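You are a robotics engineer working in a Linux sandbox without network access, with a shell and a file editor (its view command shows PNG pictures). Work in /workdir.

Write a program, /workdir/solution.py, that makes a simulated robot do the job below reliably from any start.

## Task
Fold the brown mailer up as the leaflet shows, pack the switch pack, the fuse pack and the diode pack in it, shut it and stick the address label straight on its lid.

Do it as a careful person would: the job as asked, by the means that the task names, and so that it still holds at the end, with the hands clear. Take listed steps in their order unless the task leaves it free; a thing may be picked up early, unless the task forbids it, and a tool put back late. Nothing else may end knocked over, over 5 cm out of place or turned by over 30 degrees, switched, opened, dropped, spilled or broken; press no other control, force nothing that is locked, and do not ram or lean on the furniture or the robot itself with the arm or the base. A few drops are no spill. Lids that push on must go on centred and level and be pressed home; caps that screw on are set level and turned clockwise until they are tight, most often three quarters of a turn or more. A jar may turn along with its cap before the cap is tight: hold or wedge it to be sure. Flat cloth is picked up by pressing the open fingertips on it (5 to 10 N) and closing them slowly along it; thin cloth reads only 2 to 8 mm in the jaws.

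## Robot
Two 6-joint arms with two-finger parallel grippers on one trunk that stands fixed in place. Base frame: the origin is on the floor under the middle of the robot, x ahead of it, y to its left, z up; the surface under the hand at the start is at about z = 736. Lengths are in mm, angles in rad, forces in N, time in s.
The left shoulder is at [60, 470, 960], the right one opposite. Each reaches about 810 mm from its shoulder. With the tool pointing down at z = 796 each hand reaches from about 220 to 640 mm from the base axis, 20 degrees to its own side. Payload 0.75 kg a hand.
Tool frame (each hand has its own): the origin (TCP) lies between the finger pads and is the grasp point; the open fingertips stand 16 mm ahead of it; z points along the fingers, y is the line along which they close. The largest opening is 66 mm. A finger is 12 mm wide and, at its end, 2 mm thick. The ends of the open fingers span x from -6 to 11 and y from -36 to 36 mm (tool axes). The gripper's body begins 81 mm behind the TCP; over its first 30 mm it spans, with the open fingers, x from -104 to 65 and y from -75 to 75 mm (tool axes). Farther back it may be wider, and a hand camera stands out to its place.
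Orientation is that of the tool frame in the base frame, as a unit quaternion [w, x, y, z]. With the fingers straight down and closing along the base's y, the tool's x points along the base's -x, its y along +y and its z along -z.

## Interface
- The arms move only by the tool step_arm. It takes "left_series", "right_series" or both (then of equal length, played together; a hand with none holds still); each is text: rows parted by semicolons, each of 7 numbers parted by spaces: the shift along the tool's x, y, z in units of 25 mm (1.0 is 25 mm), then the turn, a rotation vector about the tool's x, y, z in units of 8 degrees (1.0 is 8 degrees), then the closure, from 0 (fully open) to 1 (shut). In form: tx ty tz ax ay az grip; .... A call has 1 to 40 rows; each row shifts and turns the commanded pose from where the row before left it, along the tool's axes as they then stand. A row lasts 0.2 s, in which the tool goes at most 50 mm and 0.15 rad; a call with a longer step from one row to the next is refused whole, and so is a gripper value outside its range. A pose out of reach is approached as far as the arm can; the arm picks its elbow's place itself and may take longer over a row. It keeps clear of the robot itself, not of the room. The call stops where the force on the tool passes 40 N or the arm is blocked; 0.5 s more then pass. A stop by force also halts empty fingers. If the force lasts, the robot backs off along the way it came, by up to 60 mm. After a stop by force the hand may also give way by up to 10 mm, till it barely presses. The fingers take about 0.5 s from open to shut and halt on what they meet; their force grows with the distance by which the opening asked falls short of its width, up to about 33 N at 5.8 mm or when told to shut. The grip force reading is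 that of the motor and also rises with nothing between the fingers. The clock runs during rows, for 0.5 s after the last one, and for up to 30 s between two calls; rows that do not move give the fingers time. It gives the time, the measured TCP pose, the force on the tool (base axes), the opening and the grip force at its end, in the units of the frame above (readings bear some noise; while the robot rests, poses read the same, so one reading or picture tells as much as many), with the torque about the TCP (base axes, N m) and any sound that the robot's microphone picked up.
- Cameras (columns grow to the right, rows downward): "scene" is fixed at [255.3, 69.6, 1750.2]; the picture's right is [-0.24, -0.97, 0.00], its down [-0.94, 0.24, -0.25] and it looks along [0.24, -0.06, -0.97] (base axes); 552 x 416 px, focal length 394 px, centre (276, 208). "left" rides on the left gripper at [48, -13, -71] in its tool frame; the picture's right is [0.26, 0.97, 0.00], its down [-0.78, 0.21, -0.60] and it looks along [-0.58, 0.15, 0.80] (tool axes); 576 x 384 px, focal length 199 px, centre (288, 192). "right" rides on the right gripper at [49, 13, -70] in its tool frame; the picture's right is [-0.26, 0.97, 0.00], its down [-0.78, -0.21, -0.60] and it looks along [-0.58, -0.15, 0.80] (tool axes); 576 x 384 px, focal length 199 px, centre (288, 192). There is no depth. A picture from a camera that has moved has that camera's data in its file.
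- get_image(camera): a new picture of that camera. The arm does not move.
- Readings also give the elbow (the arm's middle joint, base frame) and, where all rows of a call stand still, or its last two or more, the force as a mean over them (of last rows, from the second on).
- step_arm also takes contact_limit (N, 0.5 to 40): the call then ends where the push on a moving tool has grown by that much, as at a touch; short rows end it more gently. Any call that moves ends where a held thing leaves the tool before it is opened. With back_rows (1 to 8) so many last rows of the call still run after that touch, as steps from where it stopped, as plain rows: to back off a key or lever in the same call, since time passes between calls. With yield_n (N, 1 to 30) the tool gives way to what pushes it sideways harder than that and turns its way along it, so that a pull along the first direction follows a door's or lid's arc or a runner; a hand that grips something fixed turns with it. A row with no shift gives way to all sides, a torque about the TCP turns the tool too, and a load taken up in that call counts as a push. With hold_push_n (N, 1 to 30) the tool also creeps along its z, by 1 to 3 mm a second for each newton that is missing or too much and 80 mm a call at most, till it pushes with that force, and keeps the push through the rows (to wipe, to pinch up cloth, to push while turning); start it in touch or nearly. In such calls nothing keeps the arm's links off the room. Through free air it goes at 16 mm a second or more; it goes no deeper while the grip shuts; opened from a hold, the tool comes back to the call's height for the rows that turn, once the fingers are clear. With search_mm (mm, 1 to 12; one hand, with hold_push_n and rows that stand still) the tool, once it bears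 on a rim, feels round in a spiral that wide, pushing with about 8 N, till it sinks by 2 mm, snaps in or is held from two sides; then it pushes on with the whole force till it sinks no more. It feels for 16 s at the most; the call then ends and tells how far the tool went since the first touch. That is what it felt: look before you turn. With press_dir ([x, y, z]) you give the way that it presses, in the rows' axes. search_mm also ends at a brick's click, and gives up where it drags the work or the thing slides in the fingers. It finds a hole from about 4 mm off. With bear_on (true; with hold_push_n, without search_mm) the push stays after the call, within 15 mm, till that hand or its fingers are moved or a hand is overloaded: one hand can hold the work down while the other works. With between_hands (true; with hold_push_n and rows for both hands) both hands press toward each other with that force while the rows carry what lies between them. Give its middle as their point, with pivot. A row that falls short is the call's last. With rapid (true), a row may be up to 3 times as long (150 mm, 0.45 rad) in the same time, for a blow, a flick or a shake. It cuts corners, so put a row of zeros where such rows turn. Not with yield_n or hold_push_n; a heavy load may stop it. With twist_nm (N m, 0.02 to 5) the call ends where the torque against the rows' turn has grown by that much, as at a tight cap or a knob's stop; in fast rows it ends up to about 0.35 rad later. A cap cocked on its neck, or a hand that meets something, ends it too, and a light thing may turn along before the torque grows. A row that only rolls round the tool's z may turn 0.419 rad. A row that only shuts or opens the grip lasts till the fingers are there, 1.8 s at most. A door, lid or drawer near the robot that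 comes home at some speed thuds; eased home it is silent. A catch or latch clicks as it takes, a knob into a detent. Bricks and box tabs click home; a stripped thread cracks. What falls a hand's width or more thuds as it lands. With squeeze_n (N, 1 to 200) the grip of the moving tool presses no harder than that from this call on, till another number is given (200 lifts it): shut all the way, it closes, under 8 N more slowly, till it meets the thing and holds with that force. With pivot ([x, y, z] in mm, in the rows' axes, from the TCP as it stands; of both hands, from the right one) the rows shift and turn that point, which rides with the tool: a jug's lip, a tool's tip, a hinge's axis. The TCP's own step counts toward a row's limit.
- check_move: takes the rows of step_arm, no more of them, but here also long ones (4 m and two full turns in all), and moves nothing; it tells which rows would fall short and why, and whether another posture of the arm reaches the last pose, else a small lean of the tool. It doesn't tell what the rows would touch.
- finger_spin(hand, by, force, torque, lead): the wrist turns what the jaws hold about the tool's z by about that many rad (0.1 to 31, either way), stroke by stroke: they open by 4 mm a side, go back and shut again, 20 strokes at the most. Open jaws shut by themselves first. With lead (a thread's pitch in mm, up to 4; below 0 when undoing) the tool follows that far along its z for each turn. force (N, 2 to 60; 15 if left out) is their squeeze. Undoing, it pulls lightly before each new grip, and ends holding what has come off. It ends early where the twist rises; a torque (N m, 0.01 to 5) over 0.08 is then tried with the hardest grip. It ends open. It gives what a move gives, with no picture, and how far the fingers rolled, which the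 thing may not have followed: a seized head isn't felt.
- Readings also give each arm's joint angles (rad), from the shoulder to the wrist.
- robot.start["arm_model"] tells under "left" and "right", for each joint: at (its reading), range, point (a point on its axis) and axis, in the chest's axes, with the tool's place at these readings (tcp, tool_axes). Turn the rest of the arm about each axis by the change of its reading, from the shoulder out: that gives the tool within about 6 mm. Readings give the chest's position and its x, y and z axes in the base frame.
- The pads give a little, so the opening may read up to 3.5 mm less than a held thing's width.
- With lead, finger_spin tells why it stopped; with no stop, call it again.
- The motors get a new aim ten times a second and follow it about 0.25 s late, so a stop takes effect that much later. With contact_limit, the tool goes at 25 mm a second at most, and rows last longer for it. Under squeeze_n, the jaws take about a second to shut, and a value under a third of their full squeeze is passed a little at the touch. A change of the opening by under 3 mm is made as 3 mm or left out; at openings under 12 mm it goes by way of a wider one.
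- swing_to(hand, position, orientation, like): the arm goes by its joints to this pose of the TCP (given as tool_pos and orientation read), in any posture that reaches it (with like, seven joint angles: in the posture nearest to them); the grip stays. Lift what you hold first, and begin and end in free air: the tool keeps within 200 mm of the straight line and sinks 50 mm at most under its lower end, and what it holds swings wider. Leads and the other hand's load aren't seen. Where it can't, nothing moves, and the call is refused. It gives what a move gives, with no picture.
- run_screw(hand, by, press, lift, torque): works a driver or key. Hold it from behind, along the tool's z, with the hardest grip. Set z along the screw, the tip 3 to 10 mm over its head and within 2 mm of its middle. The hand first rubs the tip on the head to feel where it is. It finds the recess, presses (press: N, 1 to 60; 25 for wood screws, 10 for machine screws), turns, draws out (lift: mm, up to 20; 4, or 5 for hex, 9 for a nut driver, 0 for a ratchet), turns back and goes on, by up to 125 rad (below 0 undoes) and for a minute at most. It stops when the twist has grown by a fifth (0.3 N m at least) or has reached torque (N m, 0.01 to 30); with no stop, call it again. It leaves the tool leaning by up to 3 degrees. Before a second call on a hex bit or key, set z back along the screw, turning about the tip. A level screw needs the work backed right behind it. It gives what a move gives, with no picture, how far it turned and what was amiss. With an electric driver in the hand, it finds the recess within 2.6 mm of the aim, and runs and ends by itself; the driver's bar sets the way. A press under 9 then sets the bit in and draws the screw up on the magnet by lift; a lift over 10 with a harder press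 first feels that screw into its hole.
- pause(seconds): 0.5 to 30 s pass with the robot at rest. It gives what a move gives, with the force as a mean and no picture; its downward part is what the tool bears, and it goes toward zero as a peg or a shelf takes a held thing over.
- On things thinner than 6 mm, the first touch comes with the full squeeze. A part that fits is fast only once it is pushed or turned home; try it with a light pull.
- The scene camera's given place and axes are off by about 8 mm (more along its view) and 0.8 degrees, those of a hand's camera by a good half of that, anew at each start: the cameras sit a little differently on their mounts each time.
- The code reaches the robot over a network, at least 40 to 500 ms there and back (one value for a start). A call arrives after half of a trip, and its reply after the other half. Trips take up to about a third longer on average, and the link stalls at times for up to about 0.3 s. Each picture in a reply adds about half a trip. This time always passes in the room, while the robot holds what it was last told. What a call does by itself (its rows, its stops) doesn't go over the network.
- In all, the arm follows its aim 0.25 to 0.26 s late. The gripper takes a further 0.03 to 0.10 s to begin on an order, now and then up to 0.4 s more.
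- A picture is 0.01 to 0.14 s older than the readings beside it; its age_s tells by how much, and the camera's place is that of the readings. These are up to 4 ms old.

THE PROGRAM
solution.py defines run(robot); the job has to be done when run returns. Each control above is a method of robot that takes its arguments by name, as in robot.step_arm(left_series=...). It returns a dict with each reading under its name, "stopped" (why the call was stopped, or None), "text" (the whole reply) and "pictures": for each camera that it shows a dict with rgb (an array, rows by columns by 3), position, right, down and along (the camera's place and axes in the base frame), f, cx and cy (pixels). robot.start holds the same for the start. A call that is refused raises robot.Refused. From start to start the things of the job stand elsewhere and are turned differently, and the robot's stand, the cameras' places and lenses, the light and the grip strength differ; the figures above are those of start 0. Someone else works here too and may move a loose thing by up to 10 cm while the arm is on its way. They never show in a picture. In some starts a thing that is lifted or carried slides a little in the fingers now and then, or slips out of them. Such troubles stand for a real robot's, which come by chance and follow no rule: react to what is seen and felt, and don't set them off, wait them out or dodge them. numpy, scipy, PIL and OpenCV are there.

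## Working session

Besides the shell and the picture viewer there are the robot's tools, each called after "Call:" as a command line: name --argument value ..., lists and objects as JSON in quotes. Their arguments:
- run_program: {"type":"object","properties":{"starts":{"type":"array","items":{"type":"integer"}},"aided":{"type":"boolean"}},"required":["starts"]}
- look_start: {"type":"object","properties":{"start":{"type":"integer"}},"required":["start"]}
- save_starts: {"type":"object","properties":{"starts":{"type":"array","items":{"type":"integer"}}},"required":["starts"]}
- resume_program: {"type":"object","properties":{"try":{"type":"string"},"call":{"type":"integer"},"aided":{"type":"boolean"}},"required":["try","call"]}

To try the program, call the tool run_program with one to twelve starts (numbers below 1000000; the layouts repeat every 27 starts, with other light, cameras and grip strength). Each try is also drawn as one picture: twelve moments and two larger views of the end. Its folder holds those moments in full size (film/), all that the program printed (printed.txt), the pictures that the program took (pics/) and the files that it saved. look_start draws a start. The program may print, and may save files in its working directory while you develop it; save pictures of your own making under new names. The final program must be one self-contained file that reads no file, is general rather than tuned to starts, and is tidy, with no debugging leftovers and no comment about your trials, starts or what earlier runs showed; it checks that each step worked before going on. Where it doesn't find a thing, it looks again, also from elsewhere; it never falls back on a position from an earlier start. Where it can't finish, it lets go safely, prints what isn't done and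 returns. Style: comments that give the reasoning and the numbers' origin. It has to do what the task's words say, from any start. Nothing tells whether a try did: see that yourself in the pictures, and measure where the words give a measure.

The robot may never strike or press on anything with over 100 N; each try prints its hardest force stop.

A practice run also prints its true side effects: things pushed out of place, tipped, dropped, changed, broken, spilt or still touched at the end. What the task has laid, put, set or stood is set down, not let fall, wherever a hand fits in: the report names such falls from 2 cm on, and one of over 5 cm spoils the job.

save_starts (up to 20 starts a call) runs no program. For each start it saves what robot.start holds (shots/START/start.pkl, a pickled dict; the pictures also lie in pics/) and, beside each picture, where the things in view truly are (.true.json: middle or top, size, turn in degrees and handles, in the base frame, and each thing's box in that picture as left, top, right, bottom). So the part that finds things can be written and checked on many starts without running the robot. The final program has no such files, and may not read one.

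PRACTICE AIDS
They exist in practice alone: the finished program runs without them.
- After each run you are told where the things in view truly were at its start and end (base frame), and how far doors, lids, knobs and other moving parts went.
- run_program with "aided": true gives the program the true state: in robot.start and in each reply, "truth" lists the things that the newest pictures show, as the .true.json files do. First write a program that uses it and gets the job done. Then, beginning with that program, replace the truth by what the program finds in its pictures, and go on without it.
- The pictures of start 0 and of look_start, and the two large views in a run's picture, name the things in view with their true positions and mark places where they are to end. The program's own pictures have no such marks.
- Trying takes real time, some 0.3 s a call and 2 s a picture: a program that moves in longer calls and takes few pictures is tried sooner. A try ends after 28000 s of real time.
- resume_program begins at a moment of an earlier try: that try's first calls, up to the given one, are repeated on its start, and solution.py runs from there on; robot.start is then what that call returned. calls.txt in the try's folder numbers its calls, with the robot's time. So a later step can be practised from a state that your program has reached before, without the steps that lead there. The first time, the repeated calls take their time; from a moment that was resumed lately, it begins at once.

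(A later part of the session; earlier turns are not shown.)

View /workdir/runs/169_start231/film.png

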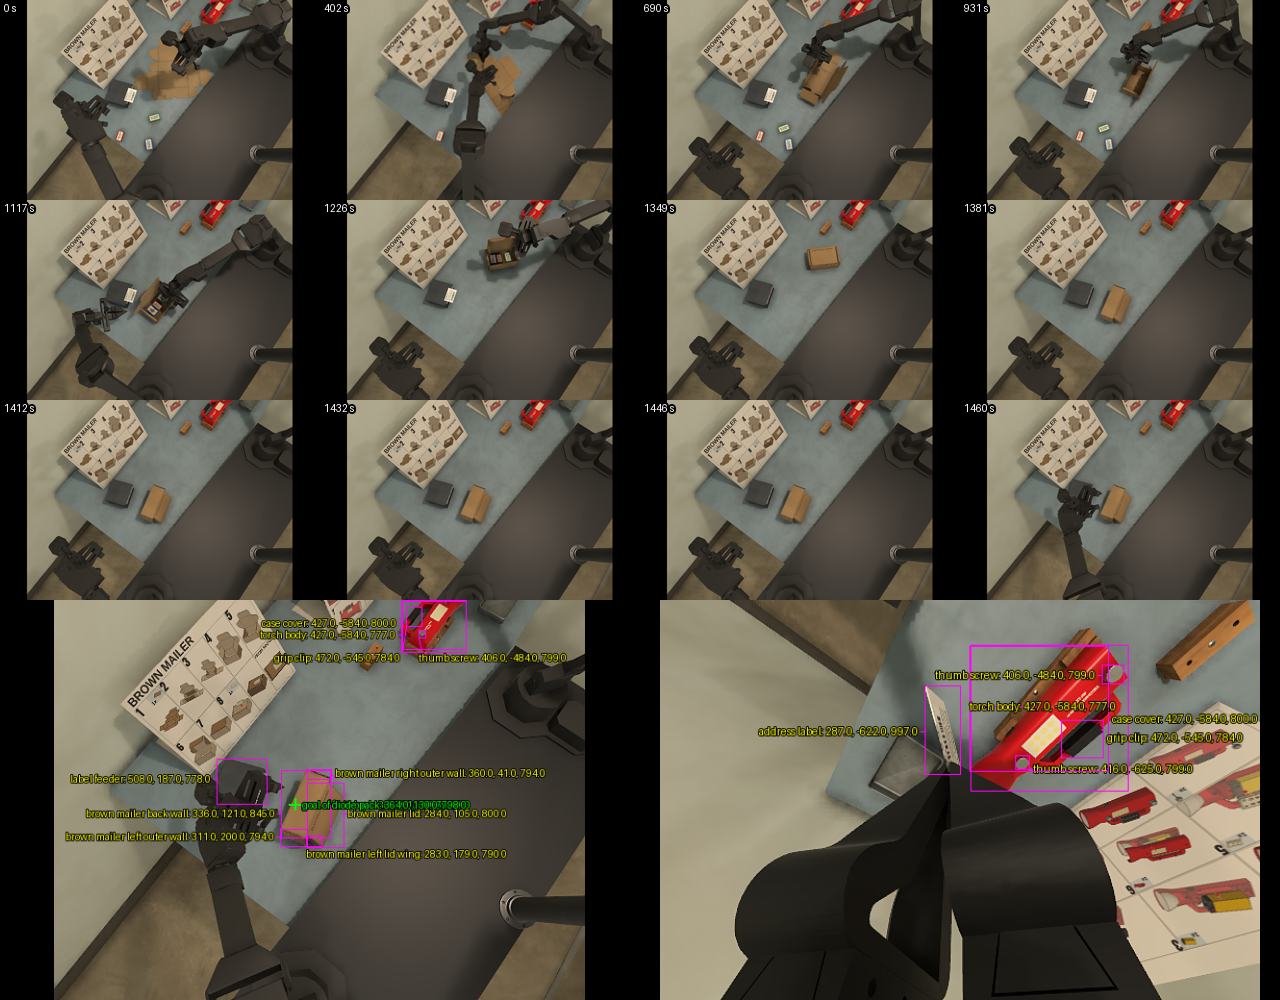

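View /workdir/runs/169_start232/film.png

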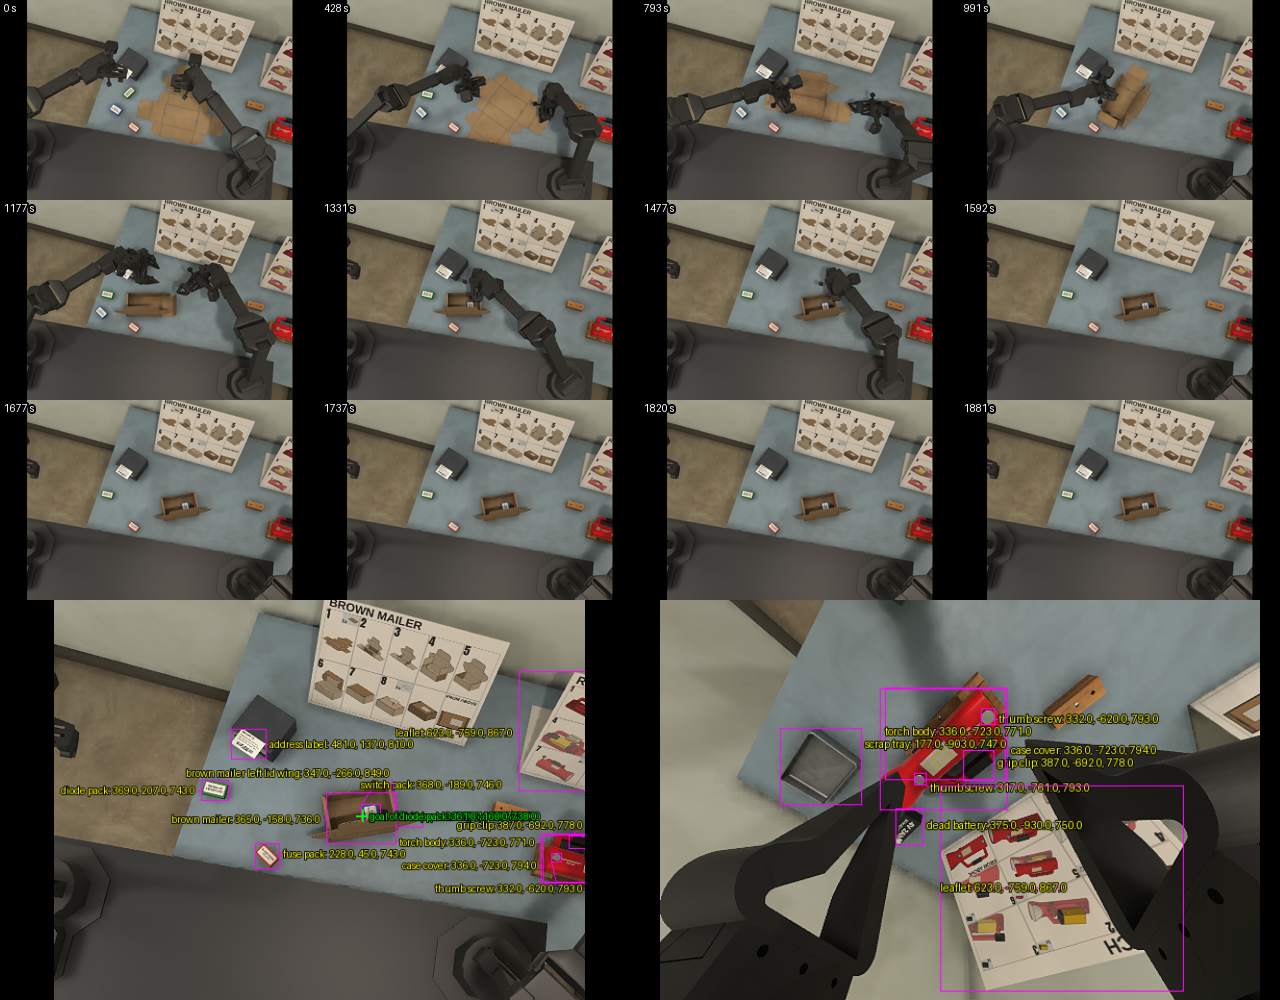

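```bash
cd /workdir && wc -l src/* && cat src/80_fetching.py
```

```text
    24 src/00_head.py
    99 src/10_geometry.py
   181 src/20_mailer.py
    98 src/30_kinematics.py
   244 src/35_arms.py
   180 src/40_vision.py
   129 src/45_shape.py
   196 src/50_room.py
   373 src/55_strokes.py
   224 src/58_planning.py
   244 src/60_bench.py
   208 src/65_handling.py
   175 src/70_folding.py
   160 src/75_packing.py
   290 src/80_fetching.py
   154 src/90_job.py
  2979 total
# ---------------------------------------------------------------------------
# Fetching and packing
# ---------------------------------------------------------------------------

PACK_SQUEEZE = 12  # the packs are light cartons
# The arms can work together only with the mailer near this point.
# The flat blank reaches 270 mm from its bottom's middle.
WORK_CENTRE, WORK_RADIUS = (380, -130), 320


def remoteness(poses):
    return norm(poses[..., :2, 3] - WORK_CENTRE)


class Packer(Handler):
    def anchor(self, name):
        return self.things[name] @ shift(-height_of(name) * Z)

    def errand(self, shape, name):
        """The delivery of a thing that has yet to be picked up.  That has its own cost, and needs room."""
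        def toll(arm, ways, stations):
            stroke = taking(name, ways)
            return (way_costs(self.room, arm, stroke, anchor[None]) / 2
                    + blocking(shape, stations, swept_balls(arm, stroke, slice(None), anchor)))

        anchor = self.anchor(name)
        return delivery(shape, name, taking(name, pack_grips() if name in PACKS else label_grips()).ways, toll)

    def want(self, name):
        self.wanted = name
        self.room.put_packs(self.things, name)

    def fetch(self, name):
        """Slide the mailer to where it can take the thing, then pick that up with the grip that suits."""
        self.want(name)
        task = self.errand(self.shape, name)
        suitable, anyhow = taking(name, task.strokes[0].ways), taking(name, any_grips())
        if self.within_reach(name, suitable):
            arm, stroke, way, _ = self.arrange(task)[0]
            self.pick_up(name, Part(arm, taking(name, some(stroke.ways, [way])), 0, self.anchor(name)))
            return
        for move, *how in ((self.carry_over, anyhow, suitable, 60, 360),
                           (self.draw_out, pressing(NOWHERE, [PACK_HEIGHT * Z], push=-9 * Z), anyhow, 50, 0)):
            if name in PACKS and (parts := self.new_place(name, *how)):
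                needed = np.vstack([swept_balls(*part) for part in parts])[None]
                self.arrange(stow_pack(name, pack_grips(),
                                       lambda arm, ways, stations: blocking(self.shape, stations, needed)))
                return move(name, *parts)
        raise Setback(f'the {name} is out of reach')

    def within_reach(self, name, stroke):
        return any(np.isfinite(way_costs(self.room, arm, stroke, self.anchor(name)[None])).any()
                   for arm in self.rig.arms)

    def pick_up(self, name, part):
        """The thing is looked at again from close by."""
        arm, rig, first = part.arm, self.rig, self.keys(part)[0]
        self.deploy({arm: (arm.solve(first.tool), first.gap)})
        if name in PACKS:
            score, pose = spot_closely(rig.view(arm), name, ON_TABLE, part.anchor @ shift(PACK_HEIGHT * Z))
            if score < SURE:
                del self.things[name]
                raise Setback(f'the {name} is not where it was')
            part, rig.squeeze = part._replace(anchor=pose @ shift(-PACK_HEIGHT * Z)), PACK_SQUEEZE
        keys = self.keys(part)
        self.reach_in(part)
        rig.move(self.path(part, keys[2:3]))
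        rig.move(self.path(part, keys[3:4]))
        if not -5 < arm.reading('gripper_width') - width_of(name) < 4:
            self.let_go(arm)
            rig.move(Path(arm).wait(0.8, gap=keys[2].gap))
            raise Setback(f'the fingers have not closed squarely on the {name}')
        arm.load = Load(name, some(part.stroke.ways, [part.way]), width_of(name), part.anchor)
        del self.things[name]
        rig.move(self.path(part, keys[4:]))

    def new_place(self, name, stroke, then, spread, turning, nuisance=lambda spots: 0):
        """Find a place to which the stroke can bring a pack, turning it by up to that much, and
        at which the next stroke can take it.  Gives the parts for both places, or nothing."""
        old, room = self.anchor(name), self.room
        spots = old @ lying(*self.random.normal(0, spread, (2, 3000)), 0, self.random.uniform(0, turning, 3000))
        balls = moved_balls(spots, np.array([[0, 0, 0, 50.0]]))
        if not turning:  # The pack is slid: nothing may lie between, and broadside on it would roll over.
            lengthwise = abs(unit(spots[:, :3, 3] - old[:3, 3]) @ old[:3, 0]) > cosd(38)
            spots, balls = spots[lengthwise], np.hstack([balls, (balls + np.r_[old[:3, 3], 10]) / 2])[lengthwise]
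        bother = Stations.apart(spots, old) / 100 + nuisance(spots)
        free = (room.clearance(balls) > 0) & (room.from_edge[room.cells(balls[:, 0])] > 45) & (bother < np.inf)
        spots, bother = spots[free], bother[free]
        costs = np.array([way_costs(room, arm, stroke, old[None]) + way_costs(room, arm, stroke, spots)
                          + (least_costs(room, arm, then, spots) + bother)[:, None] for arm in self.rig.arms])
        if costs.min(initial=np.inf) == np.inf:
            return []
        arm, chosen, way = np.unravel_index(costs.argmin(), costs.shape)
        return [Part(self.rig.arms[arm], stroke, way, anchor) for anchor in (old, spots[chosen])]

    def make_room(self):
        """Move packs out of the mailer's way: at first by rule of thumb, later for a task that found no place."""
        self.put_back()
        for name in PACKS.keys() - self.things.keys() - self.delivered:
            self.find(name)
        names = sorted(PACKS.keys() & self.things.keys(), key=lambda name: remoteness(self.things[name]))
        if self.cramped:
            self.clear_for(self.cramped, names)
        else:
            self.clear_middle(names)
        self.want(None)
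        self.park()
        self.look()
        self.cleared = True

    def clear_middle(self, names):
        """Move these packs out of the space in which the blank is turned and folded, where that gains much."""
        for name in names:
            distance = remoteness(self.things[name])
            if distance < WORK_RADIUS:
                self.move_aside(name, 130, lambda to: (remoteness(to) > distance + 55) & (to[:, 1, 3] > WORK_CENTRE[1]))

    def clear_for(self, task, names):
        """Find the fewest of these packs without which the task has a place, and move them out of its way."""
        def beside_mailer(name, arm, ways, places):
            balls = swept_balls(arm, taking(name, ways), slice(None), places[:, None])
            return blocking(shape, self.mailer.pose[None], balls, 10)[0]

        def out_of_way(places):
            # A pack reaches 35 mm from its middle, and the planner wants as much room again.
            packs = moved_balls(places, np.array([[0, 0, PACK_HEIGHT, 35.0]]))
            return (blocking(shape, track, packs, 35).sum(0) == 0) & (balls_apart(packs, hands) > 35)

        room, arms, shape = self.room, self.rig.arms, self.shape
        for chosen in (chosen for count in (1, 2, 3) for chosen in itertools.combinations(names, count)):
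            room.put_packs({name: self.things[name] for name in names if name not in chosen})
            stations = Stations(room, arms, self.mailer)
            goal = stations.best_for([task], self.random, NEAR + 4)
            if goal is not None:
                track, (_, parts) = stations.track(goal), cast_task(room, arms, task, stations.poses[goal])
                hands = np.vstack([swept_balls(*part._replace(anchor=track[-1])) for part in parts])
                if all(self.move_aside(name, 250, out_of_way, partial(beside_mailer, name)) for name in chosen):
                    return

    def move_aside(self, name, spread, allowed, toll=None):
        """Carry a pack to an allowed place, a remote one by preference.  Tells whether there is one."""
        def nuisance(places):
            good = allowed(places) & (self.mailer.distance(places[:, :3, 3]) > 60)
            return np.where(good, np.maximum(WORK_RADIUS + 60 - remoteness(places), 0) / 12, np.inf)

        self.want(name)
        parts = self.new_place(name, taking(name, any_grips(), toll), taking(name, pack_grips()), spread, 360, nuisance)
        if parts:
            self.put_aside[name] = parts[1].anchor[1, 3]
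            self.carry_over(name, *parts)
        return bool(parts)

    def put_back(self):
        """Return what a hand holds to where it came from."""
        for arm in self.rig.arms:
            if arm.load:
                self.set_down(Part(arm, taking(arm.load.name, arm.load.grip), 0, arm.load.origin))

    def carry_over(self, name, start, end):
        self.pick_up(name, start)
        self.set_down(end)

    def draw_out(self, name, start, end):
        """Slide a pack that no grip reaches by a fingertip on its top."""
        arm = start.arm
        self.deploy({arm: (arm.solve(self.keys(start)[0].tool), 0)})
        self.take_hold(start)
        self.rig.move(self.path(end, [self.keys(end)[2]._replace(speed=30)]))
        self.things[name] = end.anchor @ shift(PACK_HEIGHT * Z)
        self.lift_off(arm)
        self.park()
        self.look()

    def set_down(self, part):
        """The reverse of picking up."""
        arm, keys = part.arm, self.keys(part)[::-1]
        self.travel({arm: (arm.solve(keys[0].tool), arm.gap)})
        self.rig.move(self.path(part, keys[:4]).wait(0.6))
        self.things[arm.load.name] = part.anchor @ shift(height_of(arm.load.name) * Z)
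        self.let_go(arm)
        self.rig.move(self.path(part, keys[4:]))

    def deliver(self, name):
        """Bring a pack into the box, from wherever it has got to."""
        for _ in range(3):  # it may first have to be drawn out and turned
            if name in self.things:
                self.fetch(name)
        for arm in self.rig.arms:
            if arm.load:
                self.perform(self.engage(stow_pack(name, arm.load.grip, only(arm))))
                self.let_go(arm)
        self.find(name)
        if name not in self.things:
            self.delivered.add(name)

    def views_of(self, targets):
        """Ever more pictures: from where the cameras are, then from above each target."""
        yield from map(self.rig.view, self.rig.arms)
        self.park()
        yield self.rig.view()
        for target, arm in itertools.product(targets, self.rig.arms):
            for posture in self.viewpoints(arm, target, (200, 320), 60, (60, 88))[:1]:
                self.deploy({arm: (posture, OPEN)})
                yield self.rig.view(arm)

    def find(self, name):
        """Look for a pack at its place in the box, and else wherever it may lie about."""
        place = self.mailer.pose @ pack_place(name)
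        around = [place[:3, 3] + offset for offset in (0, 160 * Y, 160 * X, -160 * Y, -160 * X)]
        for view in self.views_of(around):
            score, pose = spot_closely(view, name, ON_CARD, place)
            if score > SURE_IN_BOX:
                return pose
            score, pose = spot_loose(view, name, self.rig.table_z, min(self.put_aside.get(name, 0) / 2, 0))
            if score > SURE_ANYWHERE[name]:
                self.things[name] = pose
                return pose
        raise Setback(f'the {name} is not in sight')

    def centre_packs(self):
        """A pack that has been pushed near a side wall would stop the lid's wing there."""
        for name in PACKS:
            pose = inverse(self.mailer.pose) @ self.find(name)
            if name in self.things:
                return self.delivered.remove(name)
            excess = abs(apply(pose, rectangle_corners(PACKS[name]))[:, 0]).max() - WING_GAP
            if excess > 0:
                self.perform(self.engage(nudge_pack(pose, excess + 6)))
                return self.look(*self.rig.arms)
        self.centred = True

    def lay_label(self):
        """The label may cling to a finger, so it counts as held until it is seen on the lid or on its feeder."""
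        fetched = 'label' in self.things
        if fetched:
            self.fetch('label')
        (arm,) = (arm for arm in self.rig.arms if arm.load)
        worker, presser = self.arrange(stick_label(self.shape, arm.load.grip, only(arm)))
        # Hand and label hide much of the box, so this look only tells whether it was moved during the errand.
        known = self.mailer
        if not self.approach([worker]) and fetched:
            raise Setback('the mailer has moved')
        self.mailer, arm.foot = known, arm.usual_foot
        if self.gauge_label(worker):
            self.apply_label(worker, presser)
        self.park()
        self.look()
        view = self.rig.view()
        on_lid, pose = spot_closely(view, 'label', ON_CARD, self.mailer.frame['lid'] @ LABEL_PLACE)
        on_feeder, origin = spot_closely(view, 'label', ON_FEEDER, arm.load.origin @ shift(LABEL_HEIGHT * Z))
        if on_lid > SURE:
            self.label = inverse(self.mailer.pose) @ pose
        elif on_feeder > SURE:
            self.things['label'] = origin
        else:
            raise Setback('the label is not on the lid')
        self.let_go(arm)

    def gauge_label(self, worker):
        """The label may have shifted in the fingers, so the grip is measured anew while it hovers over the lid.
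        Tells whether it is there at all."""
        grip, view = worker.arm.load.grip, self.rig.view()
        meant = worker.arm.tool() @ turn(X, -LABEL_SLOPE * grip.finger[0], TIP) @ inverse(grip.axes[0])
        score, found = spot_closely(view, 'label', ON_CARD, meant, turns=40)
        if score > SURE:
            slip = inverse(fit_label(view, found)) @ meant
            worker.stroke.ways.axes[worker.way] = slip @ grip.axes[0]
            grip.axes[0] = lying(*slip[:2, 3], 0, yaw_of(slip)) @ grip.axes[0]  # for planning another try
        return score > SURE

    def apply_label(self, worker, presser):
        """In the end the fingers shut again, which takes hold of a label that has come along."""
        self.take_hold(worker)
        keys = self.keys(worker)
        self.rig.move(self.path(worker, keys[3:-3]))
        self.travel({presser.arm: (presser.arm.solve(self.keys(presser)[0].tool), 0)})
        self.take_hold(presser)
        self.rig.move(self.path(worker, keys[-3:]).wait(0.6, gap=0))
        self.lift_off(presser.arm)

    def dab_label(self):
        """Press the label on, and see that it has stayed where it was laid."""
        self.perform(self.engage(press_label(self.shape, self.label)))
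        self.park()
        self.look()
        score, pose = spot_closely(self.rig.view(), 'label', ON_CARD, self.mailer.pose @ self.label)
        if score < SURE:
            raise Setback('the label is no longer on the lid')
        self.label = inverse(self.mailer.pose) @ pose
        self.delivered.add('label')
```

```bash
cd /workdir && cat src/90_job.py; ls dev mock; cat go.sh j.sh build.py
```

```text
# ---------------------------------------------------------------------------
# The job
# ---------------------------------------------------------------------------

# task(shape) is what the hands do, outcome the angles at which the hinges usually come to rest after it,
# done(shape) the test of success, and action how the step is carried out, unless it is a plain stroke.
Step = namedtuple('Step', 'name task outcome done action', defaults=[None])
TRIES = 6


def past(limits):
    """The test whether any of these hinges is bent by more than its limit."""
    return lambda shape: any(shape.angles[name] > limit for name, limit in limits.items())


def tray_steps(latched, tries):
    ears = {name: 30 for name in NAMES if name.endswith('ear')}
    yield Step('tip the blank up', tip_up, {'bottom': 38, 'back wall': 38, 'front wall': 8},
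               lambda shape: shape.slope('front wall') > 22)
    yield Step('fold the front wall', fold_front_wall, {'bottom': 0, 'front wall': 80},
               past({'front wall': 65, **ears}))
    yield Step('lay the blank down', lay_down, {'bottom': 0}, lambda shape: shape.angles['bottom'] < 10)
    yield Step('fold the back wall', fold_back_wall, {'back wall': 80, 'lid': 0}, past({'back wall': 68, **ears}))
    for side in SIDES:
        outer, top, inner = side_panels(side)
        back, front = (f'{side} {end} ear' for end in ENDS)
        yield Step(f'fold the {back}', partial(fold_back_ear, side=side), {back: 85}, past({back: 68, outer: 22}))
        yield Step(f'crease the {top}', partial(crease_top, side=side), {outer: 0, top: 80},
                   lambda shape, name=inner: shape.slope(name) > 62)
        yield Step(f'fold the {front}', partial(fold_front_ear, side=side), {front: 88}, past({front: 68, outer: 22}))
        if side == 'right':
            yield Step(f'set the {side} side up', partial(roll_side, side=side), side_angles(side, 38, 84, 0),
                       past({outer: 22}))
        rolled = dict.fromkeys(held_by(side), 90)
        yield Step(f'roll the {side} side in', partial(roll_side, side=side), rolled, partial(Mailer.locked, side=side))
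        # Tabs that have not clicked are either propped up above their slots or stuck on the bottom short of them.
        name = f'press the {side} side home'
        remedy = roll_side if tries[name] % 2 else press_side
        yield Step(name, partial(remedy, side=side), rolled, lambda shape, side=side: side in latched)


def lid_steps(reopened):
    for side in SIDES:
        wing = f'{side} wing'
        yield Step(f'fold the {wing}', partial(fold_wing, side=side), {wing: 93}, past({wing: 85, 'lid': 60}))
    yield Step('open the lid again', reopen_lid, {'lid': 10}, lambda shape: not 38 < shape.angles['lid'] <= 68)
    rest = 75 if reopened else 45
    yield Step('crease the tuck flap', crease_tuck, {'tuck': rest}, past({'tuck': 0.8 * rest, 'lid': 68}))
    yield Step('shut the lid', shut_lid, {'lid': 90, 'tuck': 90}, past({'lid': 68}))
    yield Step('press the lid home', press_lid, {'lid': 90, 'tuck': 90}, lambda shape: shape.shut)


class Job(Packer):
    def __init__(self, robot):
        super().__init__(robot)
        self.tries = Counter()
        self.attempted = {}  # the outcome of a stroke that was begun and has not been seen to work

    def steps_left(self):
        steps = [Step('make room', None, {}, lambda shape: self.cleared, self.make_room),
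                 *tray_steps(self.latched, self.tries), *map(self.packing, PACK_PLACES),
                 Step('centre the packs', None, {}, lambda shape: self.centred or self.tries['centre the packs'] > 3,
                      self.centre_packs),
                 *lid_steps(self.tries['open the lid again'] > 0),
                 Step('lay the label on', partial(self.errand, name='label'), {}, lambda shape: self.label is not None,
                      self.lay_label),
                 Step('press the label down', None, {}, lambda shape: 'label' in self.delivered, self.dab_label)]
        laden = any(arm.load for arm in self.rig.arms)
        return [step for step in steps if not step.done(self.mailer or Mailer()) and (step.action or not laden)]

    def packing(self, name):
        return Step(f'pack the {name}', partial(self.errand, name=name), {}, lambda shape: name in self.delivered,
                    partial(self.deliver, name))

    def fold(self, step, following):
        def later(shape):
            for other in following:
                yield other.task(shape)
                shape = shape.bent(other.outcome)

        task = step.task(self.shape)
        for stroke in task.strokes:  # what has failed twice is tried in other ways
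            stroke.ways.cost[:] += max(self.tries[step.name] - 2, 0) * self.random.uniform(-1, 1, len(stroke.ways.cost))
        # Neither the tipped blank nor the shut box is easy to move, so the step after these is provided for at once.
        parts = self.engage(task, later(self.shape.bent(step.outcome)), together=step.task in (tip_up, shut_lid))
        angles, self.attempted = self.mailer.angles, step.outcome
        self.perform(parts, task.lift)
        self.mailer = self.mailer.bent(angles)  # a wall that was held upright sinks back
        if self.inspect(step.outcome) < 0:
            raise Setback('the mailer does not look as expected')
        if not step.done(self.mailer):
            raise Setback('it has not worked')
        self.attempted = {}

    def work(self):
        upset = False
        while steps := self.steps_left():
            step = steps[0]
            try:
                if upset:
                    self.recover(self.attempted)
                    self.attempted, upset = {}, False
                    continue
                self.count(step.name)
                if step.action:
                    step.action()
                else:
                    self.fold(step, [other for other in steps[1:] if other.task])
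            except Setback as trouble:
                print(f'While trying to {step.name}: {trouble}.')
                if upset:
                    self.count('recover')
                upset = True

    def count(self, name):
        self.tries[name] += 1
        if self.tries[name] > TRIES:
            raise GiveUp(f'{TRIES} tries to {name} have failed')

    def set_up(self):
        """At the start the hands hang high above the table, so they can go straight to their parking places."""
        self.rig.move(*[Path(arm).through(joint_line(arm.q, PARKED[arm.name])) for arm in self.rig.arms])
        while True:
            self.count('calibrate')
            try:
                return self.calibrate()
            except Setback as trouble:
                print(f'While calibrating: {trouble}.')
                if self.room:
                    self.get_clear()

    def finish(self):
        """Put back what is still in a hand, get clear and tell what is left undone."""
        try:
            self.put_back()
            if self.room:
                self.get_clear()
        except (Setback, GiveUp) as trouble:
            print(f'While finishing: {trouble}.')
        left = [step.name for step in self.steps_left()]
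        print('Not done: ' + ', '.join(left) + '.' if left else 'The mailer is packed, shut and labelled.')
        if self.label is not None:
            print(f'The label is {abs(wrap(yaw_of(self.label), 180)):.0f} degrees off straight.')


def run(robot):
    job = Job(robot)
    try:
        job.set_up()
        job.work()
    except (Setback, GiveUp, robot.Refused) as trouble:
        print(f'Giving up: {trouble}.')
    finally:
        job.finish()
dev:
__pycache__
aid.py
base.py
cal1.pkl
cal1.py
cal2.py
cal3.py
cal4.pkl
cal4.py
cal5.py
col.py
ed.py
feas.py
fits.py
half.npy
hooks.py
lab.py
lab2.py
lab3.py
lab4.py
lab5.py
lg.py
lookerr.py
looks.py
lp.py
mkrooms.py
mock.py
mot.py
moved.py
opts.py
pk.py
pk2.py
pk3.py
realrooms.py
rect0.py
rect1.py
replay.py
resume.txt
room1.py
rooms.py
rt.py
sheet.py
small.py
st.py
st2.py
st3.py
st4.py
st5.py
st6.py
t1.pkl
t1.py
t10.py
t11.py
t12.py
t13.py
t14.py
t15.py
t2.py
t3.py
t4.py
t5.py
t6.py
t7.py
t8.py
t9.py
t_feed.py
t_inbox.py
t_pick.py
t_pick2.py
t_pick3.py
t_pick4.py
t_reopen.py
tip1.py
tr.py
tr2.py
tr3.py
tr4.py
util.py
v1.py
v2.py
v3.py
v4.py
v5.py
views.py
ways.py
why.py
why2.py
why3.py
words.py
wrap.py
x_back.py
x_cal.py
x_creep.py
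x_early.py
x_first.py
x_job.py
x_lab.py
x_lab2.py
x_label.py
x_lag.py
x_lid.py
x_lock.py
x_one.py
x_pack.py
x_park.py
x_pry.py
x_rec.py
x_rock.py
x_scoop.py
x_see.py
x_settle.py
x_shut.py
x_side.py
x_slow.py
x_stress.py
x_t.py
x_tip.py

mock:
0.gz
1.gz
10.gz
11.gz
12.gz
13.gz
14.gz
15.gz
16.gz
17.gz
18.gz
19.gz
2.gz
20.gz
21.gz
22.gz
23.gz
24.gz
25.gz
26.gz
3.gz
4.gz
5.gz
6.gz
7.gz
8.gz
9.gz
#!/bin/bash
# go.sh tail state : build and dry-run
cd /workdir; [ -n "$2" ] && echo "${@:2}" > dev/resume.txt; python3 build.py dev/aid.py dev/$1.py && python3 dev/mock.py | tail -${N:-14} | cut -c1-200
#!/bin/bash
# j.sh [run prefix]: terse job logs
cd /workdir/runs; p=${1:-$(ls | tail -1 | cut -c1-3)}; for d in $p*; do echo "== $d"; grep -v -e SAVED -e ' look ' -e ' engage ' -e ' drag ' -e ' tow ' -e fit_arms.22 $d/log.txt | sed 's/^[0-9]* [0-9]*s \(FOLD\|DELIVER\) //' | tail -${N:-60} | cut -c1-${W:-130}; done
"""python3 build.py [devtail.py]: concatenates src/*.py into lib.py and, with a tail or 'final', solution.py"""
import glob,sys
text='\n\n'.join(open(f).read() for f in sorted(glob.glob('/workdir/src/*.py')))
open('/workdir/lib.py','w').write(text)
if len(sys.argv)>1:
    tail='' if sys.argv[1]=='final' else '\n\n'+open('/workdir/dev/hooks.py').read()+'\n\n'+''.join(open(f).read() for f in sys.argv[1:])
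    compile(text+tail,'solution.py','exec'); open('/workdir/solution.py','w').write(text+tail)
```

```bash
cd /workdir && cat src/60_bench.py src/65_handling.py
```

```text
# ---------------------------------------------------------------------------
# The bench: knowing where things are, and getting about among them
# ---------------------------------------------------------------------------

# How large the errors in Arm.set_errors are expected to be, from the robot's description.
ERROR_SIZES = np.repeat([0.03, 0.03, 0.008, 4.0, 0.005, 3.0], 3)
# An arm's joint readings, its camera's pose in the blank's frame, and the weights of that pose's errors.
Sighting = namedtuple('Sighting', 'arm reading camera weight')


class Bench:
    def __init__(self, robot):
        self.rig = Rig(robot)
        self.random = np.random.default_rng(0)
        self.mailer = self.room = None
        self.things = {}  # the poses of the label and the packs, as long as they lie about
        self.wanted = None  # the one of them that is being fetched
        self.cleared = False  # whether the packs have been moved out of the mailer's way
        self.put_aside = {}  # the y at which packs have been set down to that end
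        self.cramped = None  # the last task for which there was no place
        self.delivered = set()
        self.centred = False  # whether the packs have been seen to leave room for the lid's wings
        self.label = None  # the label's pose in the mailer's frame, once it lies on the lid
        self.latched = set()  # the sides whose tabs have clicked home

    @property
    def shape(self):
        """The mailer in its own frame.  Slight bends spring back, so what seems to lie almost flat does lie flat."""
        angles = self.mailer.angles
        return Mailer(angles={raised: angles[raised] for name in NAMES if abs(angles[name]) > 9
                              for raised in carried_by(name)})

    # Getting about

    def clearance(self, arm, joints, gap, other_balls):
        """By posture, the arm's gaps to the mailer, the table, the other things, the other arm and the trunk."""
        balls = arm.balls(joints, gap)
        return np.stack([(self.mailer.distance(balls[..., :3]) - balls[..., 3]).min(-1),
                         (balls[..., 2] - balls[..., 3]).min(-1) - self.rig.table_z, self.room.clearance(balls),
                         balls_apart(balls, other_balls), 3 * trunk_gap(arm.shoulder, arm.tool(joints))], -1)

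    def route(self, arm, goal, gap, other_balls, wanted=30.0):
        """A path to the goal that keeps clear of everything, or None.  The fingers move in the middle of it.
        Detours lift the arm at the shoulder near either end and, failing that, stray at random."""
        lift = -np.eye(6)[1]
        detours = [[]] + [[arm.q + a * lift, goal + b * lift] for a, b in
                          sorted(itertools.product((0.0, 0.12, 0.3, 0.55), repeat=2), key=sum)[1:]]
        stray = self.random.normal(size=(120, 3, 6)) * [0.2, 0.1, 0.25, 0.2, 0.2, 0.2]
        detours += [[arm.q + a + 0.15 * lift, (arm.q + goal) / 2 + b + 0.5 * lift, goal + c + 0.15 * lift]
                    for a, b, c in stray]
        best = (np.inf, None)
        for detour in detours:
            stops = [arm.q, *(np.clip(q, JOINT_LOW, JOINT_HIGH) for q in detour), goal]
            joints = np.concatenate([[arm.q]] + [joint_line(a, b) for a, b in zip(stops, stops[1:])])
            gaps = np.interp(np.linspace(0, 1, len(joints)), (0.2, 0.6), (arm.gap, gap))
            fine, fine_gaps = np.split(ndimage.zoom(np.c_[joints, gaps], (3, 1), order=1, mode='nearest'), [6], 1)
            clear = self.clearance(arm, fine, fine_gaps[:, 0], other_balls)
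            # Near its ends the route cannot be much clearer than they are.
            way = np.r_[0, np.cumsum(norm(np.diff(arm.tool(fine)[:, :3, 3], axis=0)))][:, None]
            needed = np.minimum(wanted, np.minimum(clear[0] + 0.15 * way, clear[-1] + 0.15 * (way[-1] - way)))
            lack = (needed - clear).max()
            if lack < best[0] and np.all(clear > (clear[[0, -1]] - 2).min(0, initial=8)):
                best = (lack, Path(arm, [Row(q, g, NO_PUSH) for q, g in zip(joints[1:], gaps[1:])]))
                if lack < 3:
                    break
        return best[1]

    def travel(self, goals, wanted=30.0):
        """Bring one or both arms to their goals, each given as (joints, opening)."""
        goals = {arm: (q, arm.gap if arm.load else gap) for arm, (q, gap) in goals.items()}
        for order in itertools.permutations(goals):
            standing = {arm: arm.balls(arm.q, arm.gap) for arm in self.rig.arms}
            paths = []
            for arm in order:
                standing[arm] = arm.balls(*goals[arm])
                if balls_apart(*standing.values()) < 0:
                    break
                path = self.route(arm, *goals[arm], standing[self.rig.other(arm)], wanted)
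                if not path:
                    break
                arm.trim = np.zeros(6)  # it belonged to the old posture
                paths.append(path.wait())
            else:
                steps = np.arange(max(len(path.rows) for path in paths))
                swept = [path.arm.balls(np.array([row.q for row in path.rows]).take(steps, 0, mode='clip'), OPEN)
                         for path in paths]
                for together in [paths] if balls_apart(swept[0], swept[-1]).min() > 25 else zip(paths):
                    self.rig.move(*together)
                for path in paths:
                    if len(path.rows) > 4:
                        path.arm.learn()
                return
        raise Setback('there is no clear way for the arms')

    def deploy(self, goals):
        """The same, but an arm without a goal is parked."""
        self.travel({arm: goals.get(arm, arm.parked) for arm in self.rig.arms})

    def park(self, *arms):
        self.travel({arm: arm.parked for arm in arms or self.rig.arms})

    def viewpoints(self, arm, target, distances, clear=40.0, elevations=(40, 88)):
        """Random postures in which the hand's camera has the target in the part
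        of its picture that the fingers leave free."""
        count = 1500
        axes = leaning(*self.random.uniform([0, elevations[0], 0], [360, elevations[1], 360], (count, 3)).T)
        aim = turn(X, self.random.uniform(-25, -5, count)) @ turn(Y, self.random.uniform(-15, 15, count))
        camera = shift(target) @ axes @ shift(np.outer(self.random.uniform(*distances, count), -Z)) @ aim
        joints = arm.solve(camera @ inverse(arm.mount))
        joints = joints[(joint_margin(joints) > 0.1) & (abs(joints[:, 3]) < 1.6)]
        other = self.rig.other(arm)
        return joints[self.clearance(arm, joints, OPEN, other.balls(other.q, other.gap)).min(-1) > clear]

    # Finding things

    def survey(self, view):
        """Find the packs, the label and the obstacles in a scene picture taken with the arms parked."""
        self.things = {name: spot_loose(view, name, self.rig.table_z)[1] for name in LOOKS}
        self.room = Room(view, self.mailer, self.things)

    def calibrate(self):
        """The flat blank is a target of known shape.  Pictures of it from many postures
        give each arm's errors, the table's height and the scene camera's true pose."""
        rig = self.rig
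        scene = rig.view()
        score, self.mailer = search(scene, Mailer(shift([450, -130, rig.table_z])), 300, range(0, 360, 4))
        if score < 0.6:
            raise Setback('the blank is not in sight')
        self.survey(scene)
        sightings = self.sight_blank(rig.left) + self.sight_blank(rig.right)
        scene = rig.view()
        _, now = search(scene, self.mailer, 130, yaw_of(self.mailer.pose) + np.arange(-40, 41, 4))
        if norm(now.corners('lid') - self.mailer.corners('lid')).max() > 20:
            raise Setback('the blank has been moved')
        self.mailer = Mailer(self.fit_arms(sightings))
        rig.table_z = self.mailer.pose[2, 3]
        self.locate_camera(scene, 40)
        rig.scene_pose = scene.pose = self.mailer.pose @ scene.pose
        self.survey(scene)

    def fit_arms(self, sightings):
        """Set the arms' errors so that the sightings agree, but for a few that may be false.
        Gives the blank's pose."""
        def misfit(x):
            for arm, errors in zip(self.rig.arms, x[4:].reshape(2, -1)):
                arm.set_errors(errors * ERROR_SIZES)
                arm.q = arm.joints()
            found = np.array([arm.tool(reading + arm.zero) @ arm.mount for arm, reading, _, _ in sightings])
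            off = twist_of(inverse(lying(*x[:4]) @ [s.camera for s in sightings]) @ found)
            return np.r_[np.einsum('nij,nj->ni', [s.weight for s in sightings], off).ravel(), x[4:]]

        first = np.r_[self.mailer.pose[:3, 3], yaw_of(self.mailer.pose), np.zeros(2 * len(ERROR_SIZES))]
        for _ in range(5):
            best = optimize.least_squares(misfit, first, loss='soft_l1', f_scale=2.0).x
            errors = norm(misfit(best)[:6 * len(sightings)].reshape(-1, 6))
            if errors.max() < 8:
                return lying(*best[:4])
            del sightings[errors.argmax()]
        misfit(first)
        raise Setback('the pictures of the blank do not agree')

    def locate_camera(self, view, spread):
        """Give the view its pose in the flat blank's frame."""
        _, seen = search(view, self.mailer, spread, yaw_of(self.mailer.pose) + np.arange(-10, 11, 2))
        view.pose = inverse(seen.pose) @ view.pose
        return fit_camera(view, Mailer())

    def sight_blank(self, arm, count=11):
        """Sightings from postures that lie far apart."""
        postures = np.concatenate([self.viewpoints(arm, apply(self.mailer.pose, [x, y, 0]), (170, 330), 70, (30, 88))
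                                   for x, y in ((0, 0), (0, 140), (-80, 40), (80, 40))])
        chosen = [arm.q]
        for _ in range(count):
            apart = norm((postures[:, None] - chosen) * [3, 3, 3, 1.2, 1.5, 0.6]).min(1)
            chosen.append(postures[apart.argmax()])
        sightings, chosen = [], chosen[1:]
        while chosen:
            self.travel({arm: (chosen.pop(np.argmin(norm(np.array(chosen) - arm.q))), OPEN)}, wanted=60)
            view = self.rig.view(arm)
            information, fitting = self.locate_camera(view, 70)
            if fitting > 70:
                # The encoders' steps alone leave 1.5 mrad and 0.4 mm.
                doubt = np.linalg.inv(information) + np.diag(np.repeat([0.0015, 0.4], 3) ** 2)
                weight = np.linalg.cholesky(np.linalg.inv(doubt)).T
                sightings.append(Sighting(arm, arm.joints() - arm.zero, view.pose, weight))
        self.park(arm)
        if len(sightings) < 6:
            raise Setback(f'the {arm.name} camera saw too little of the blank')
        return sightings

    def look(self, *arms, guesses=(), **hinges):
        """Bring the mailer and the loose packs up to date from the scene camera and these
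        arms' cameras.  Gives how well the pictures bear the mailer's shape out."""
        for arm in self.rig.arms:
            arm.foot = arm.usual_foot
        views = [self.rig.view(arm) for arm in (None, *arms)]
        self.mailer, fit = read_mailer(views, guesses or [self.mailer], **hinges)
        # What is left of an arm's errors in this posture shows in how far its camera had to give.
        for arm, view in zip(arms, views[1:]):
            arm.foot = view.pose @ inverse(arm.tool() @ arm.mount) @ arm.foot
        for name in PACKS.keys() & self.things.keys():
            score, pose = spot(views[0], name, ON_TABLE, self.things[name][:3, 3], 140, range(0, 180, 10), 3)
            if score > SURE_ANYWHERE[name]:
                self.things[name] = pose
        self.room.put_packs(self.things, self.wanted)
        return fit

    def aim_at(self, arm, names):
        """Bring a hand's camera to a place nearby that shows these panels well.  Tells whether there is one."""
        cut = np.isin(NAMES, sum(map(carried_by, names), []))[EDGE_PANEL] & (EDGE_HINGE < 0)
        rim = apply(self.mailer.frames[EDGE_PANEL], EDGE_POINT - EDGE_NORMAL)[cut]
        postures = self.viewpoints(arm, rim.mean(0), (190, 340), 60, (35, 70))
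        if arm.load or not len(postures):
            return False
        eyes = (arm.tool(postures) @ arm.mount)[:, :3, 3]
        hidden = np.array([(self.mailer.cast(eye, rim)[1] < -3).mean() for eye in eyes])
        costs = norm(postures - arm.q) + 4 * hidden + norm(eyes - rim.mean(0)) / 200
        self.travel({arm: (postures[costs.argmin()], OPEN)})
        return True

    def held_square(self):
        """The hinges that are held by sides that have clicked and are seen to be rolled in."""
        return {name: 90 for side in self.latched if self.mailer.slope(f'{side} inner wall') > 235
                for name in held_by(side)}

    def inspect(self, outcome, thorough=False):
        """See how far these hinges have got toward the outcome.
        A thorough look takes none of the others for granted."""
        self.latched |= {side for side in SIDES if self.rig.clicks and f'{side} inner wall' in outcome}
        self.rig.clicks, square = 0, self.held_square()
        mailer = self.mailer = self.mailer.bent(square)
        guesses = [mailer.bent({name: share * angle + (1 - share) * mailer.angles[name]
                                for name, angle in outcome.items()})
                   for share in ((1, 0, 0.5) if outcome else [0])]
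        free = [name for name in NAMES if name not in square and not name.endswith('inner wall')]
        worked, others = ([name for name in free if (name in outcome) == wanted] for wanted in (True, False))
        self.mailer, shown = guesses[thorough and bool(outcome)], list(outcome) or NAMES
        middle = self.mailer.corners(shown[0]).mean(0)
        arms = sorted(self.rig.arms, key=lambda arm: -norm(arm.tool()[:3, 3] - middle))
        arms = [arm for arm in arms if self.aim_at(arm, shown)]
        fit = self.look(*arms, guesses=guesses, worked=worked, others=others if thorough else creased(mailer, others),
                        doubt=ANY_ANGLE if thorough else 20)
        self.mailer = self.mailer.bent(self.held_square())
        return fit
# ---------------------------------------------------------------------------
# Handling the mailer
# ---------------------------------------------------------------------------

# Card grips the table about as hard as it is pressed on it, and a fingertip grips card a little better.
DRAGGING_FORCE = 13.0
NEAR = 14  # sliding is too rough to bring the mailer any nearer to a station
UNLIKE = -200  # hands and their shadows do not bring the likeness of the true shape down that far


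class Handler(Bench):
    def keys(self, part):
        """A part's keys in the room, for the mailer as it is known now."""
        pose = self.mailer.pose if part.anchor is None else part.anchor
        return [key._replace(tool=pose @ key.tool, push=rotate(pose, key.push))
                for key in part.stroke.single(part.way, self.shape)]

    def path(self, part, keys):
        path = Path(part.arm)
        for key in keys:
            path.line(key.tool, key.speed, fingertip(part.stroke.ways.finger[part.way], key.gap), key.gap, key.push)
            path.wait(key.wait)
        return path

    def confirm(self, *arms):
        """Look, and make sure that the mailer still has the shape that is reckoned with."""
        if self.look(*arms) < UNLIKE:
            raise Setback('the mailer has changed its shape')

    def approach(self, parts):
        """Bring the hands to their first keys.  Tells whether the mailer is still where it was."""
        firsts = {part.arm: self.keys(part)[0] for part in parts}
        self.deploy({arm: (arm.solve(key.tool), key.gap) for arm, key in firsts.items()})
        before = self.mailer.pose
        self.confirm(*firsts)
        return Stations.apart(before, self.mailer.pose) < 12

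    def engage(self, task, later=(), together=0):
        """Make ready for a task.  Gives the arms' parts."""
        for later in itertools.tee(later):
            parts = self.arrange(task, later, together)
            if self.approach(parts):
                return parts
        raise Setback('the mailer keeps moving')

    def arrange(self, task, later=(), together=0):
        """Slide the mailer, if need be, to where the task and later ones can be done."""
        room, arms = self.room, self.rig.arms
        goal, shunned = None, []
        for attempt in range(20):
            here = self.mailer.pose
            cost, parts = cast_task(room, arms, task, here)
            later, soon, tasks = itertools.tee(later, 3)
            if goal is None and cost < 7 and all(cast_task(room, arms, other, here)[0] < 7
                                                 for other in itertools.islice(soon, together)):
                return parts
            stations = Stations(room, arms, self.mailer, shunned)
            arrived = goal is not None and Stations.apart(here, stations.poses[goal]) < NEAR
            if parts and (arrived or len(shunned) > 1 or attempt > 15):
                return parts
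            if goal is None or arrived or stations.effort[goal] == np.inf:
                goal = stations.best_for(itertools.chain([task], tasks), self.random, 0 if parts else NEAR + 4)
            if parts and (goal is None or Stations.apart(here, stations.poses[goal]) < NEAR):
                return parts
            if goal is None:
                self.cramped, self.cleared = task, not PACKS.keys() & self.things.keys()
                raise Setback('there is no free place on the table where the arms can do this')
            if not self.slide(stations.track(goal)):
                goal, shunned = None, shunned + [stations.track(goal)[:3][-1]]
        raise Setback('the mailer does not get to where it can be worked on')

    def reach_in(self, *parts):
        """The first two keys of a stroke are free of the card, so the aim can be corrected there."""
        for k, within in enumerate((4.0, 2.0)):
            self.rig.move(*[self.path(part, [self.keys(part)[k]]).wait() for part in parts])
            self.rig.settle(*[part.arm for part in parts], within=within)

    def take_hold(self, *parts):
        """Go as far as the third key.  The arms are stiff: if a push is to have the force meant,
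        it has to be reckoned from the height at which the tip truly came to rest."""
        self.reach_in(*parts)
        self.rig.move(*[self.path(part, [self.keys(part)[2]]) for part in parts])
        pushing = [part.arm for part in parts if part.arm.push.any()]
        for arm in pushing:
            arm.trim[:3] = 0
        self.rig.move(*[Path(arm).by(Z * (apply(arm.tool(), TIP) - apply(arm.tool(arm.q), TIP))) for arm in pushing])

    def lift_off(self, *arms, gap=None):
        """Take the load off where the hands are, open them if a gap is given, and draw them back."""
        self.rig.move(*[Path(arm).through([arm.joints()], push=NO_PUSH).wait(gap=gap).wait(0.6 if gap else 0)
                        .by(8 * Z, 40).line(shift(25 * Z) @ arm.tool() @ shift(-20 * Z)) for arm in arms])

    def let_go(self, arm):
        """Note that a hand has opened from its load."""
        arm.load, self.rig.squeeze = None, FULL_SQUEEZE

    def slide(self, track):
        """Slide the mailer along the track as far as one hold allows.  Tells whether there was a hold."""
        carry, parts, track = self.hold_for(track)
        if parts and self.approach(parts):
            carry(parts, np.concatenate([[self.mailer.pose], track[1:]]))
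            self.confirm(*[part.arm for part in parts])
        return bool(parts)

    def hold_for(self, track):
        """The hold with which the mailer gets farthest: how it is used, its parts and its stretch of the track."""
        arms, shape = self.rig.arms, self.shape
        holds = [(self.tow, Task([stroke]), [arm], track) for stroke in handles(shape) for arm in arms[::-1]]
        spots, spread, middle = drag_spots(shape)
        if len(spots):
            both = Task([pressing(shape, spots, push=-DRAGGING_FORCE * Z)] * 2, no_nearer_than(spread))
            # One fingertip can shift the mailer but not turn it.
            one = Task([pressing(shape, [middle], push=-DRAGGING_FORCE * Z)])
            straight = np.r_[True, np.cumprod(abs(wrap(yaw_of(track[1:]) - yaw_of(track[1]))) < 5) > 0]
            holds += [(self.drag, both, arms, track)]
            holds += [(self.drag, one, [arm], pose_of(track[0, :3, :3], track[straight, :3, 3])) for arm in arms]
        holds = [hold for hold in holds if not any(arm.load for arm in hold[2])]
        costs = [[holding_costs(self.room, *part, poses) for part in zip(users, task.strokes)]
                 for _, task, users, poses in holds]
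        for limit, least in ((5, min(len(track), 4)), (20, 2)):
            counts = range(len(track), least - 1, -1)
            for count, ((carry, task, users, poses), cost) in itertools.product(counts, zip(holds, costs)):
                if count <= len(poses) and Stations.apart(poses[0], poses[count - 1]) > 12:
                    cost, parts = pair_up(users, task, [c[count - 1] for c in cost], poses[:count][::-3])
                    if cost < limit:
                        return carry, parts, poses[:count]
        return None, None, track

    def drag(self, parts, track):
        """Drag the blank by the friction of fingertips, looking after every few steps whether it still follows."""
        self.take_hold(*parts)
        holds = {arm: inverse(track[0]) @ arm.tool(arm.q) for arm, *_ in parts}
        poses = Stations.in_steps(track, 10)
        for first in range(0, len(poses) - 1, 6):
            leg, paths = poses[first:first + 7], [Path(arm) for arm in holds]
            for path, hold in zip(paths, holds.values()):
                for q, ahead in zip(path.arm.solve(leg[1:] @ hold), unit(np.diff(apply(leg @ hold, TIP), axis=0))):
                    path.through([q], push=DRAGGING_FORCE * (0.5 * ahead - Z))
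            self.rig.move(*paths)
            self.mailer = self.mailer.at(leg[-1])
            self.look(*holds)
            if max(norm(apply(self.mailer.pose @ hold, TIP) - apply(arm.tool(), TIP))
                   for arm, hold in holds.items()) > 14:
                break
        self.lift_off(*holds)

    def tow(self, parts, track):
        """Take the mailer along by a flap.
        That is lifted a little, so that the arm's sag does not press it on the table."""
        (part,), rig = parts, self.rig
        arm, keys = part.arm, self.keys(part)
        self.reach_in(part)
        tools = Stations.in_steps(track, 14) @ inverse(track[0]) @ keys[2].tool
        rig.move(self.path(part, keys[2:3]).by(4 * Z, 20).through(arm.solve(shift(4 * Z) @ tools)).by(-4 * Z, 20))
        self.mailer = self.mailer.at(track[-1])
        rig.move(self.path(part, self.keys(part)[3:]))

    def get_clear(self):
        """From wherever a setback has left the hands: let go of the card and park."""
        for attempt in range(4):
            try:
                for arm in self.rig.arms:
                    tip = apply(arm.tool(), TIP)
                    if attempt or self.mailer.distance(tip) < arm.gap / 2 + 25 or tip[2] < self.rig.table_z + 40:
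                        # Fingers that lie on the table have no room to open.
                        may_open = not arm.load and tip[2] >= self.rig.table_z + 20
                        self.lift_off(arm, gap=max(arm.gap, 20) if may_open else None)
                return self.park()
            except Setback as trouble:
                print(f'While getting clear: {trouble}.')
        raise GiveUp('the hands cannot get clear')

    def recover(self, outcome):
        """Get clear and look afresh, first from above and then from close by."""
        self.get_clear()
        guesses = rockings(self.mailer)
        if self.look(guesses=guesses) < 0:
            # The box looks much the same from behind, but no mishap turns it that far.
            view, yaws = self.rig.view(), yaw_of(self.mailer.pose) + np.arange(-88, 89, 4)
            self.look(guesses=[self.mailer, *(search(view, guess, 250, yaws)[1] for guess in guesses)])
        self.inspect(outcome, thorough=True)

    def perform(self, parts, lift=0):
        """Make the first part's stroke while the other hand, if it has a part, holds the mailer."""
        worker, *holders = parts
        self.take_hold(*holders)
        holds = [self.keys(holder)[2] for holder in holders]
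        for hold in holds:
            self.mailer = self.mailer.bent(hold.shape.angles)
            self.look(worker.arm)
        if lift:
            self.rig.move(*[Path(holder.arm).wait(push=NO_PUSH).by(lift * Z, 40) for holder in holders])
        try:
            self.take_hold(worker)
        finally:
            if lift:  # let go while it is tipped, the mailer would fall on its back
                self.rig.move(*[Path(holder.arm).by(-lift * Z, 30).wait(0.4, push=hold.push)
                                for holder, hold in zip(holders, holds)])
        keys = self.keys(worker)
        found = worker.arm.tool(worker.arm.q) @ inverse(keys[2].tool)
        *keys, last = (key._replace(tool=found @ key.tool) for key in keys[3:])
        # A fingertip may stick in a crease.  If the stroke ends by pressing, it holds the mailer down for the holder.
        stays = keys[-1].push.any()
        self.rig.move(self.path(worker, keys if stays else [*keys, last]))
        for holder in holders:
            self.lift_off(holder.arm, gap=holder.stroke.keys[0].gap)
        if stays:
            self.rig.move(self.path(worker, [last]))
```

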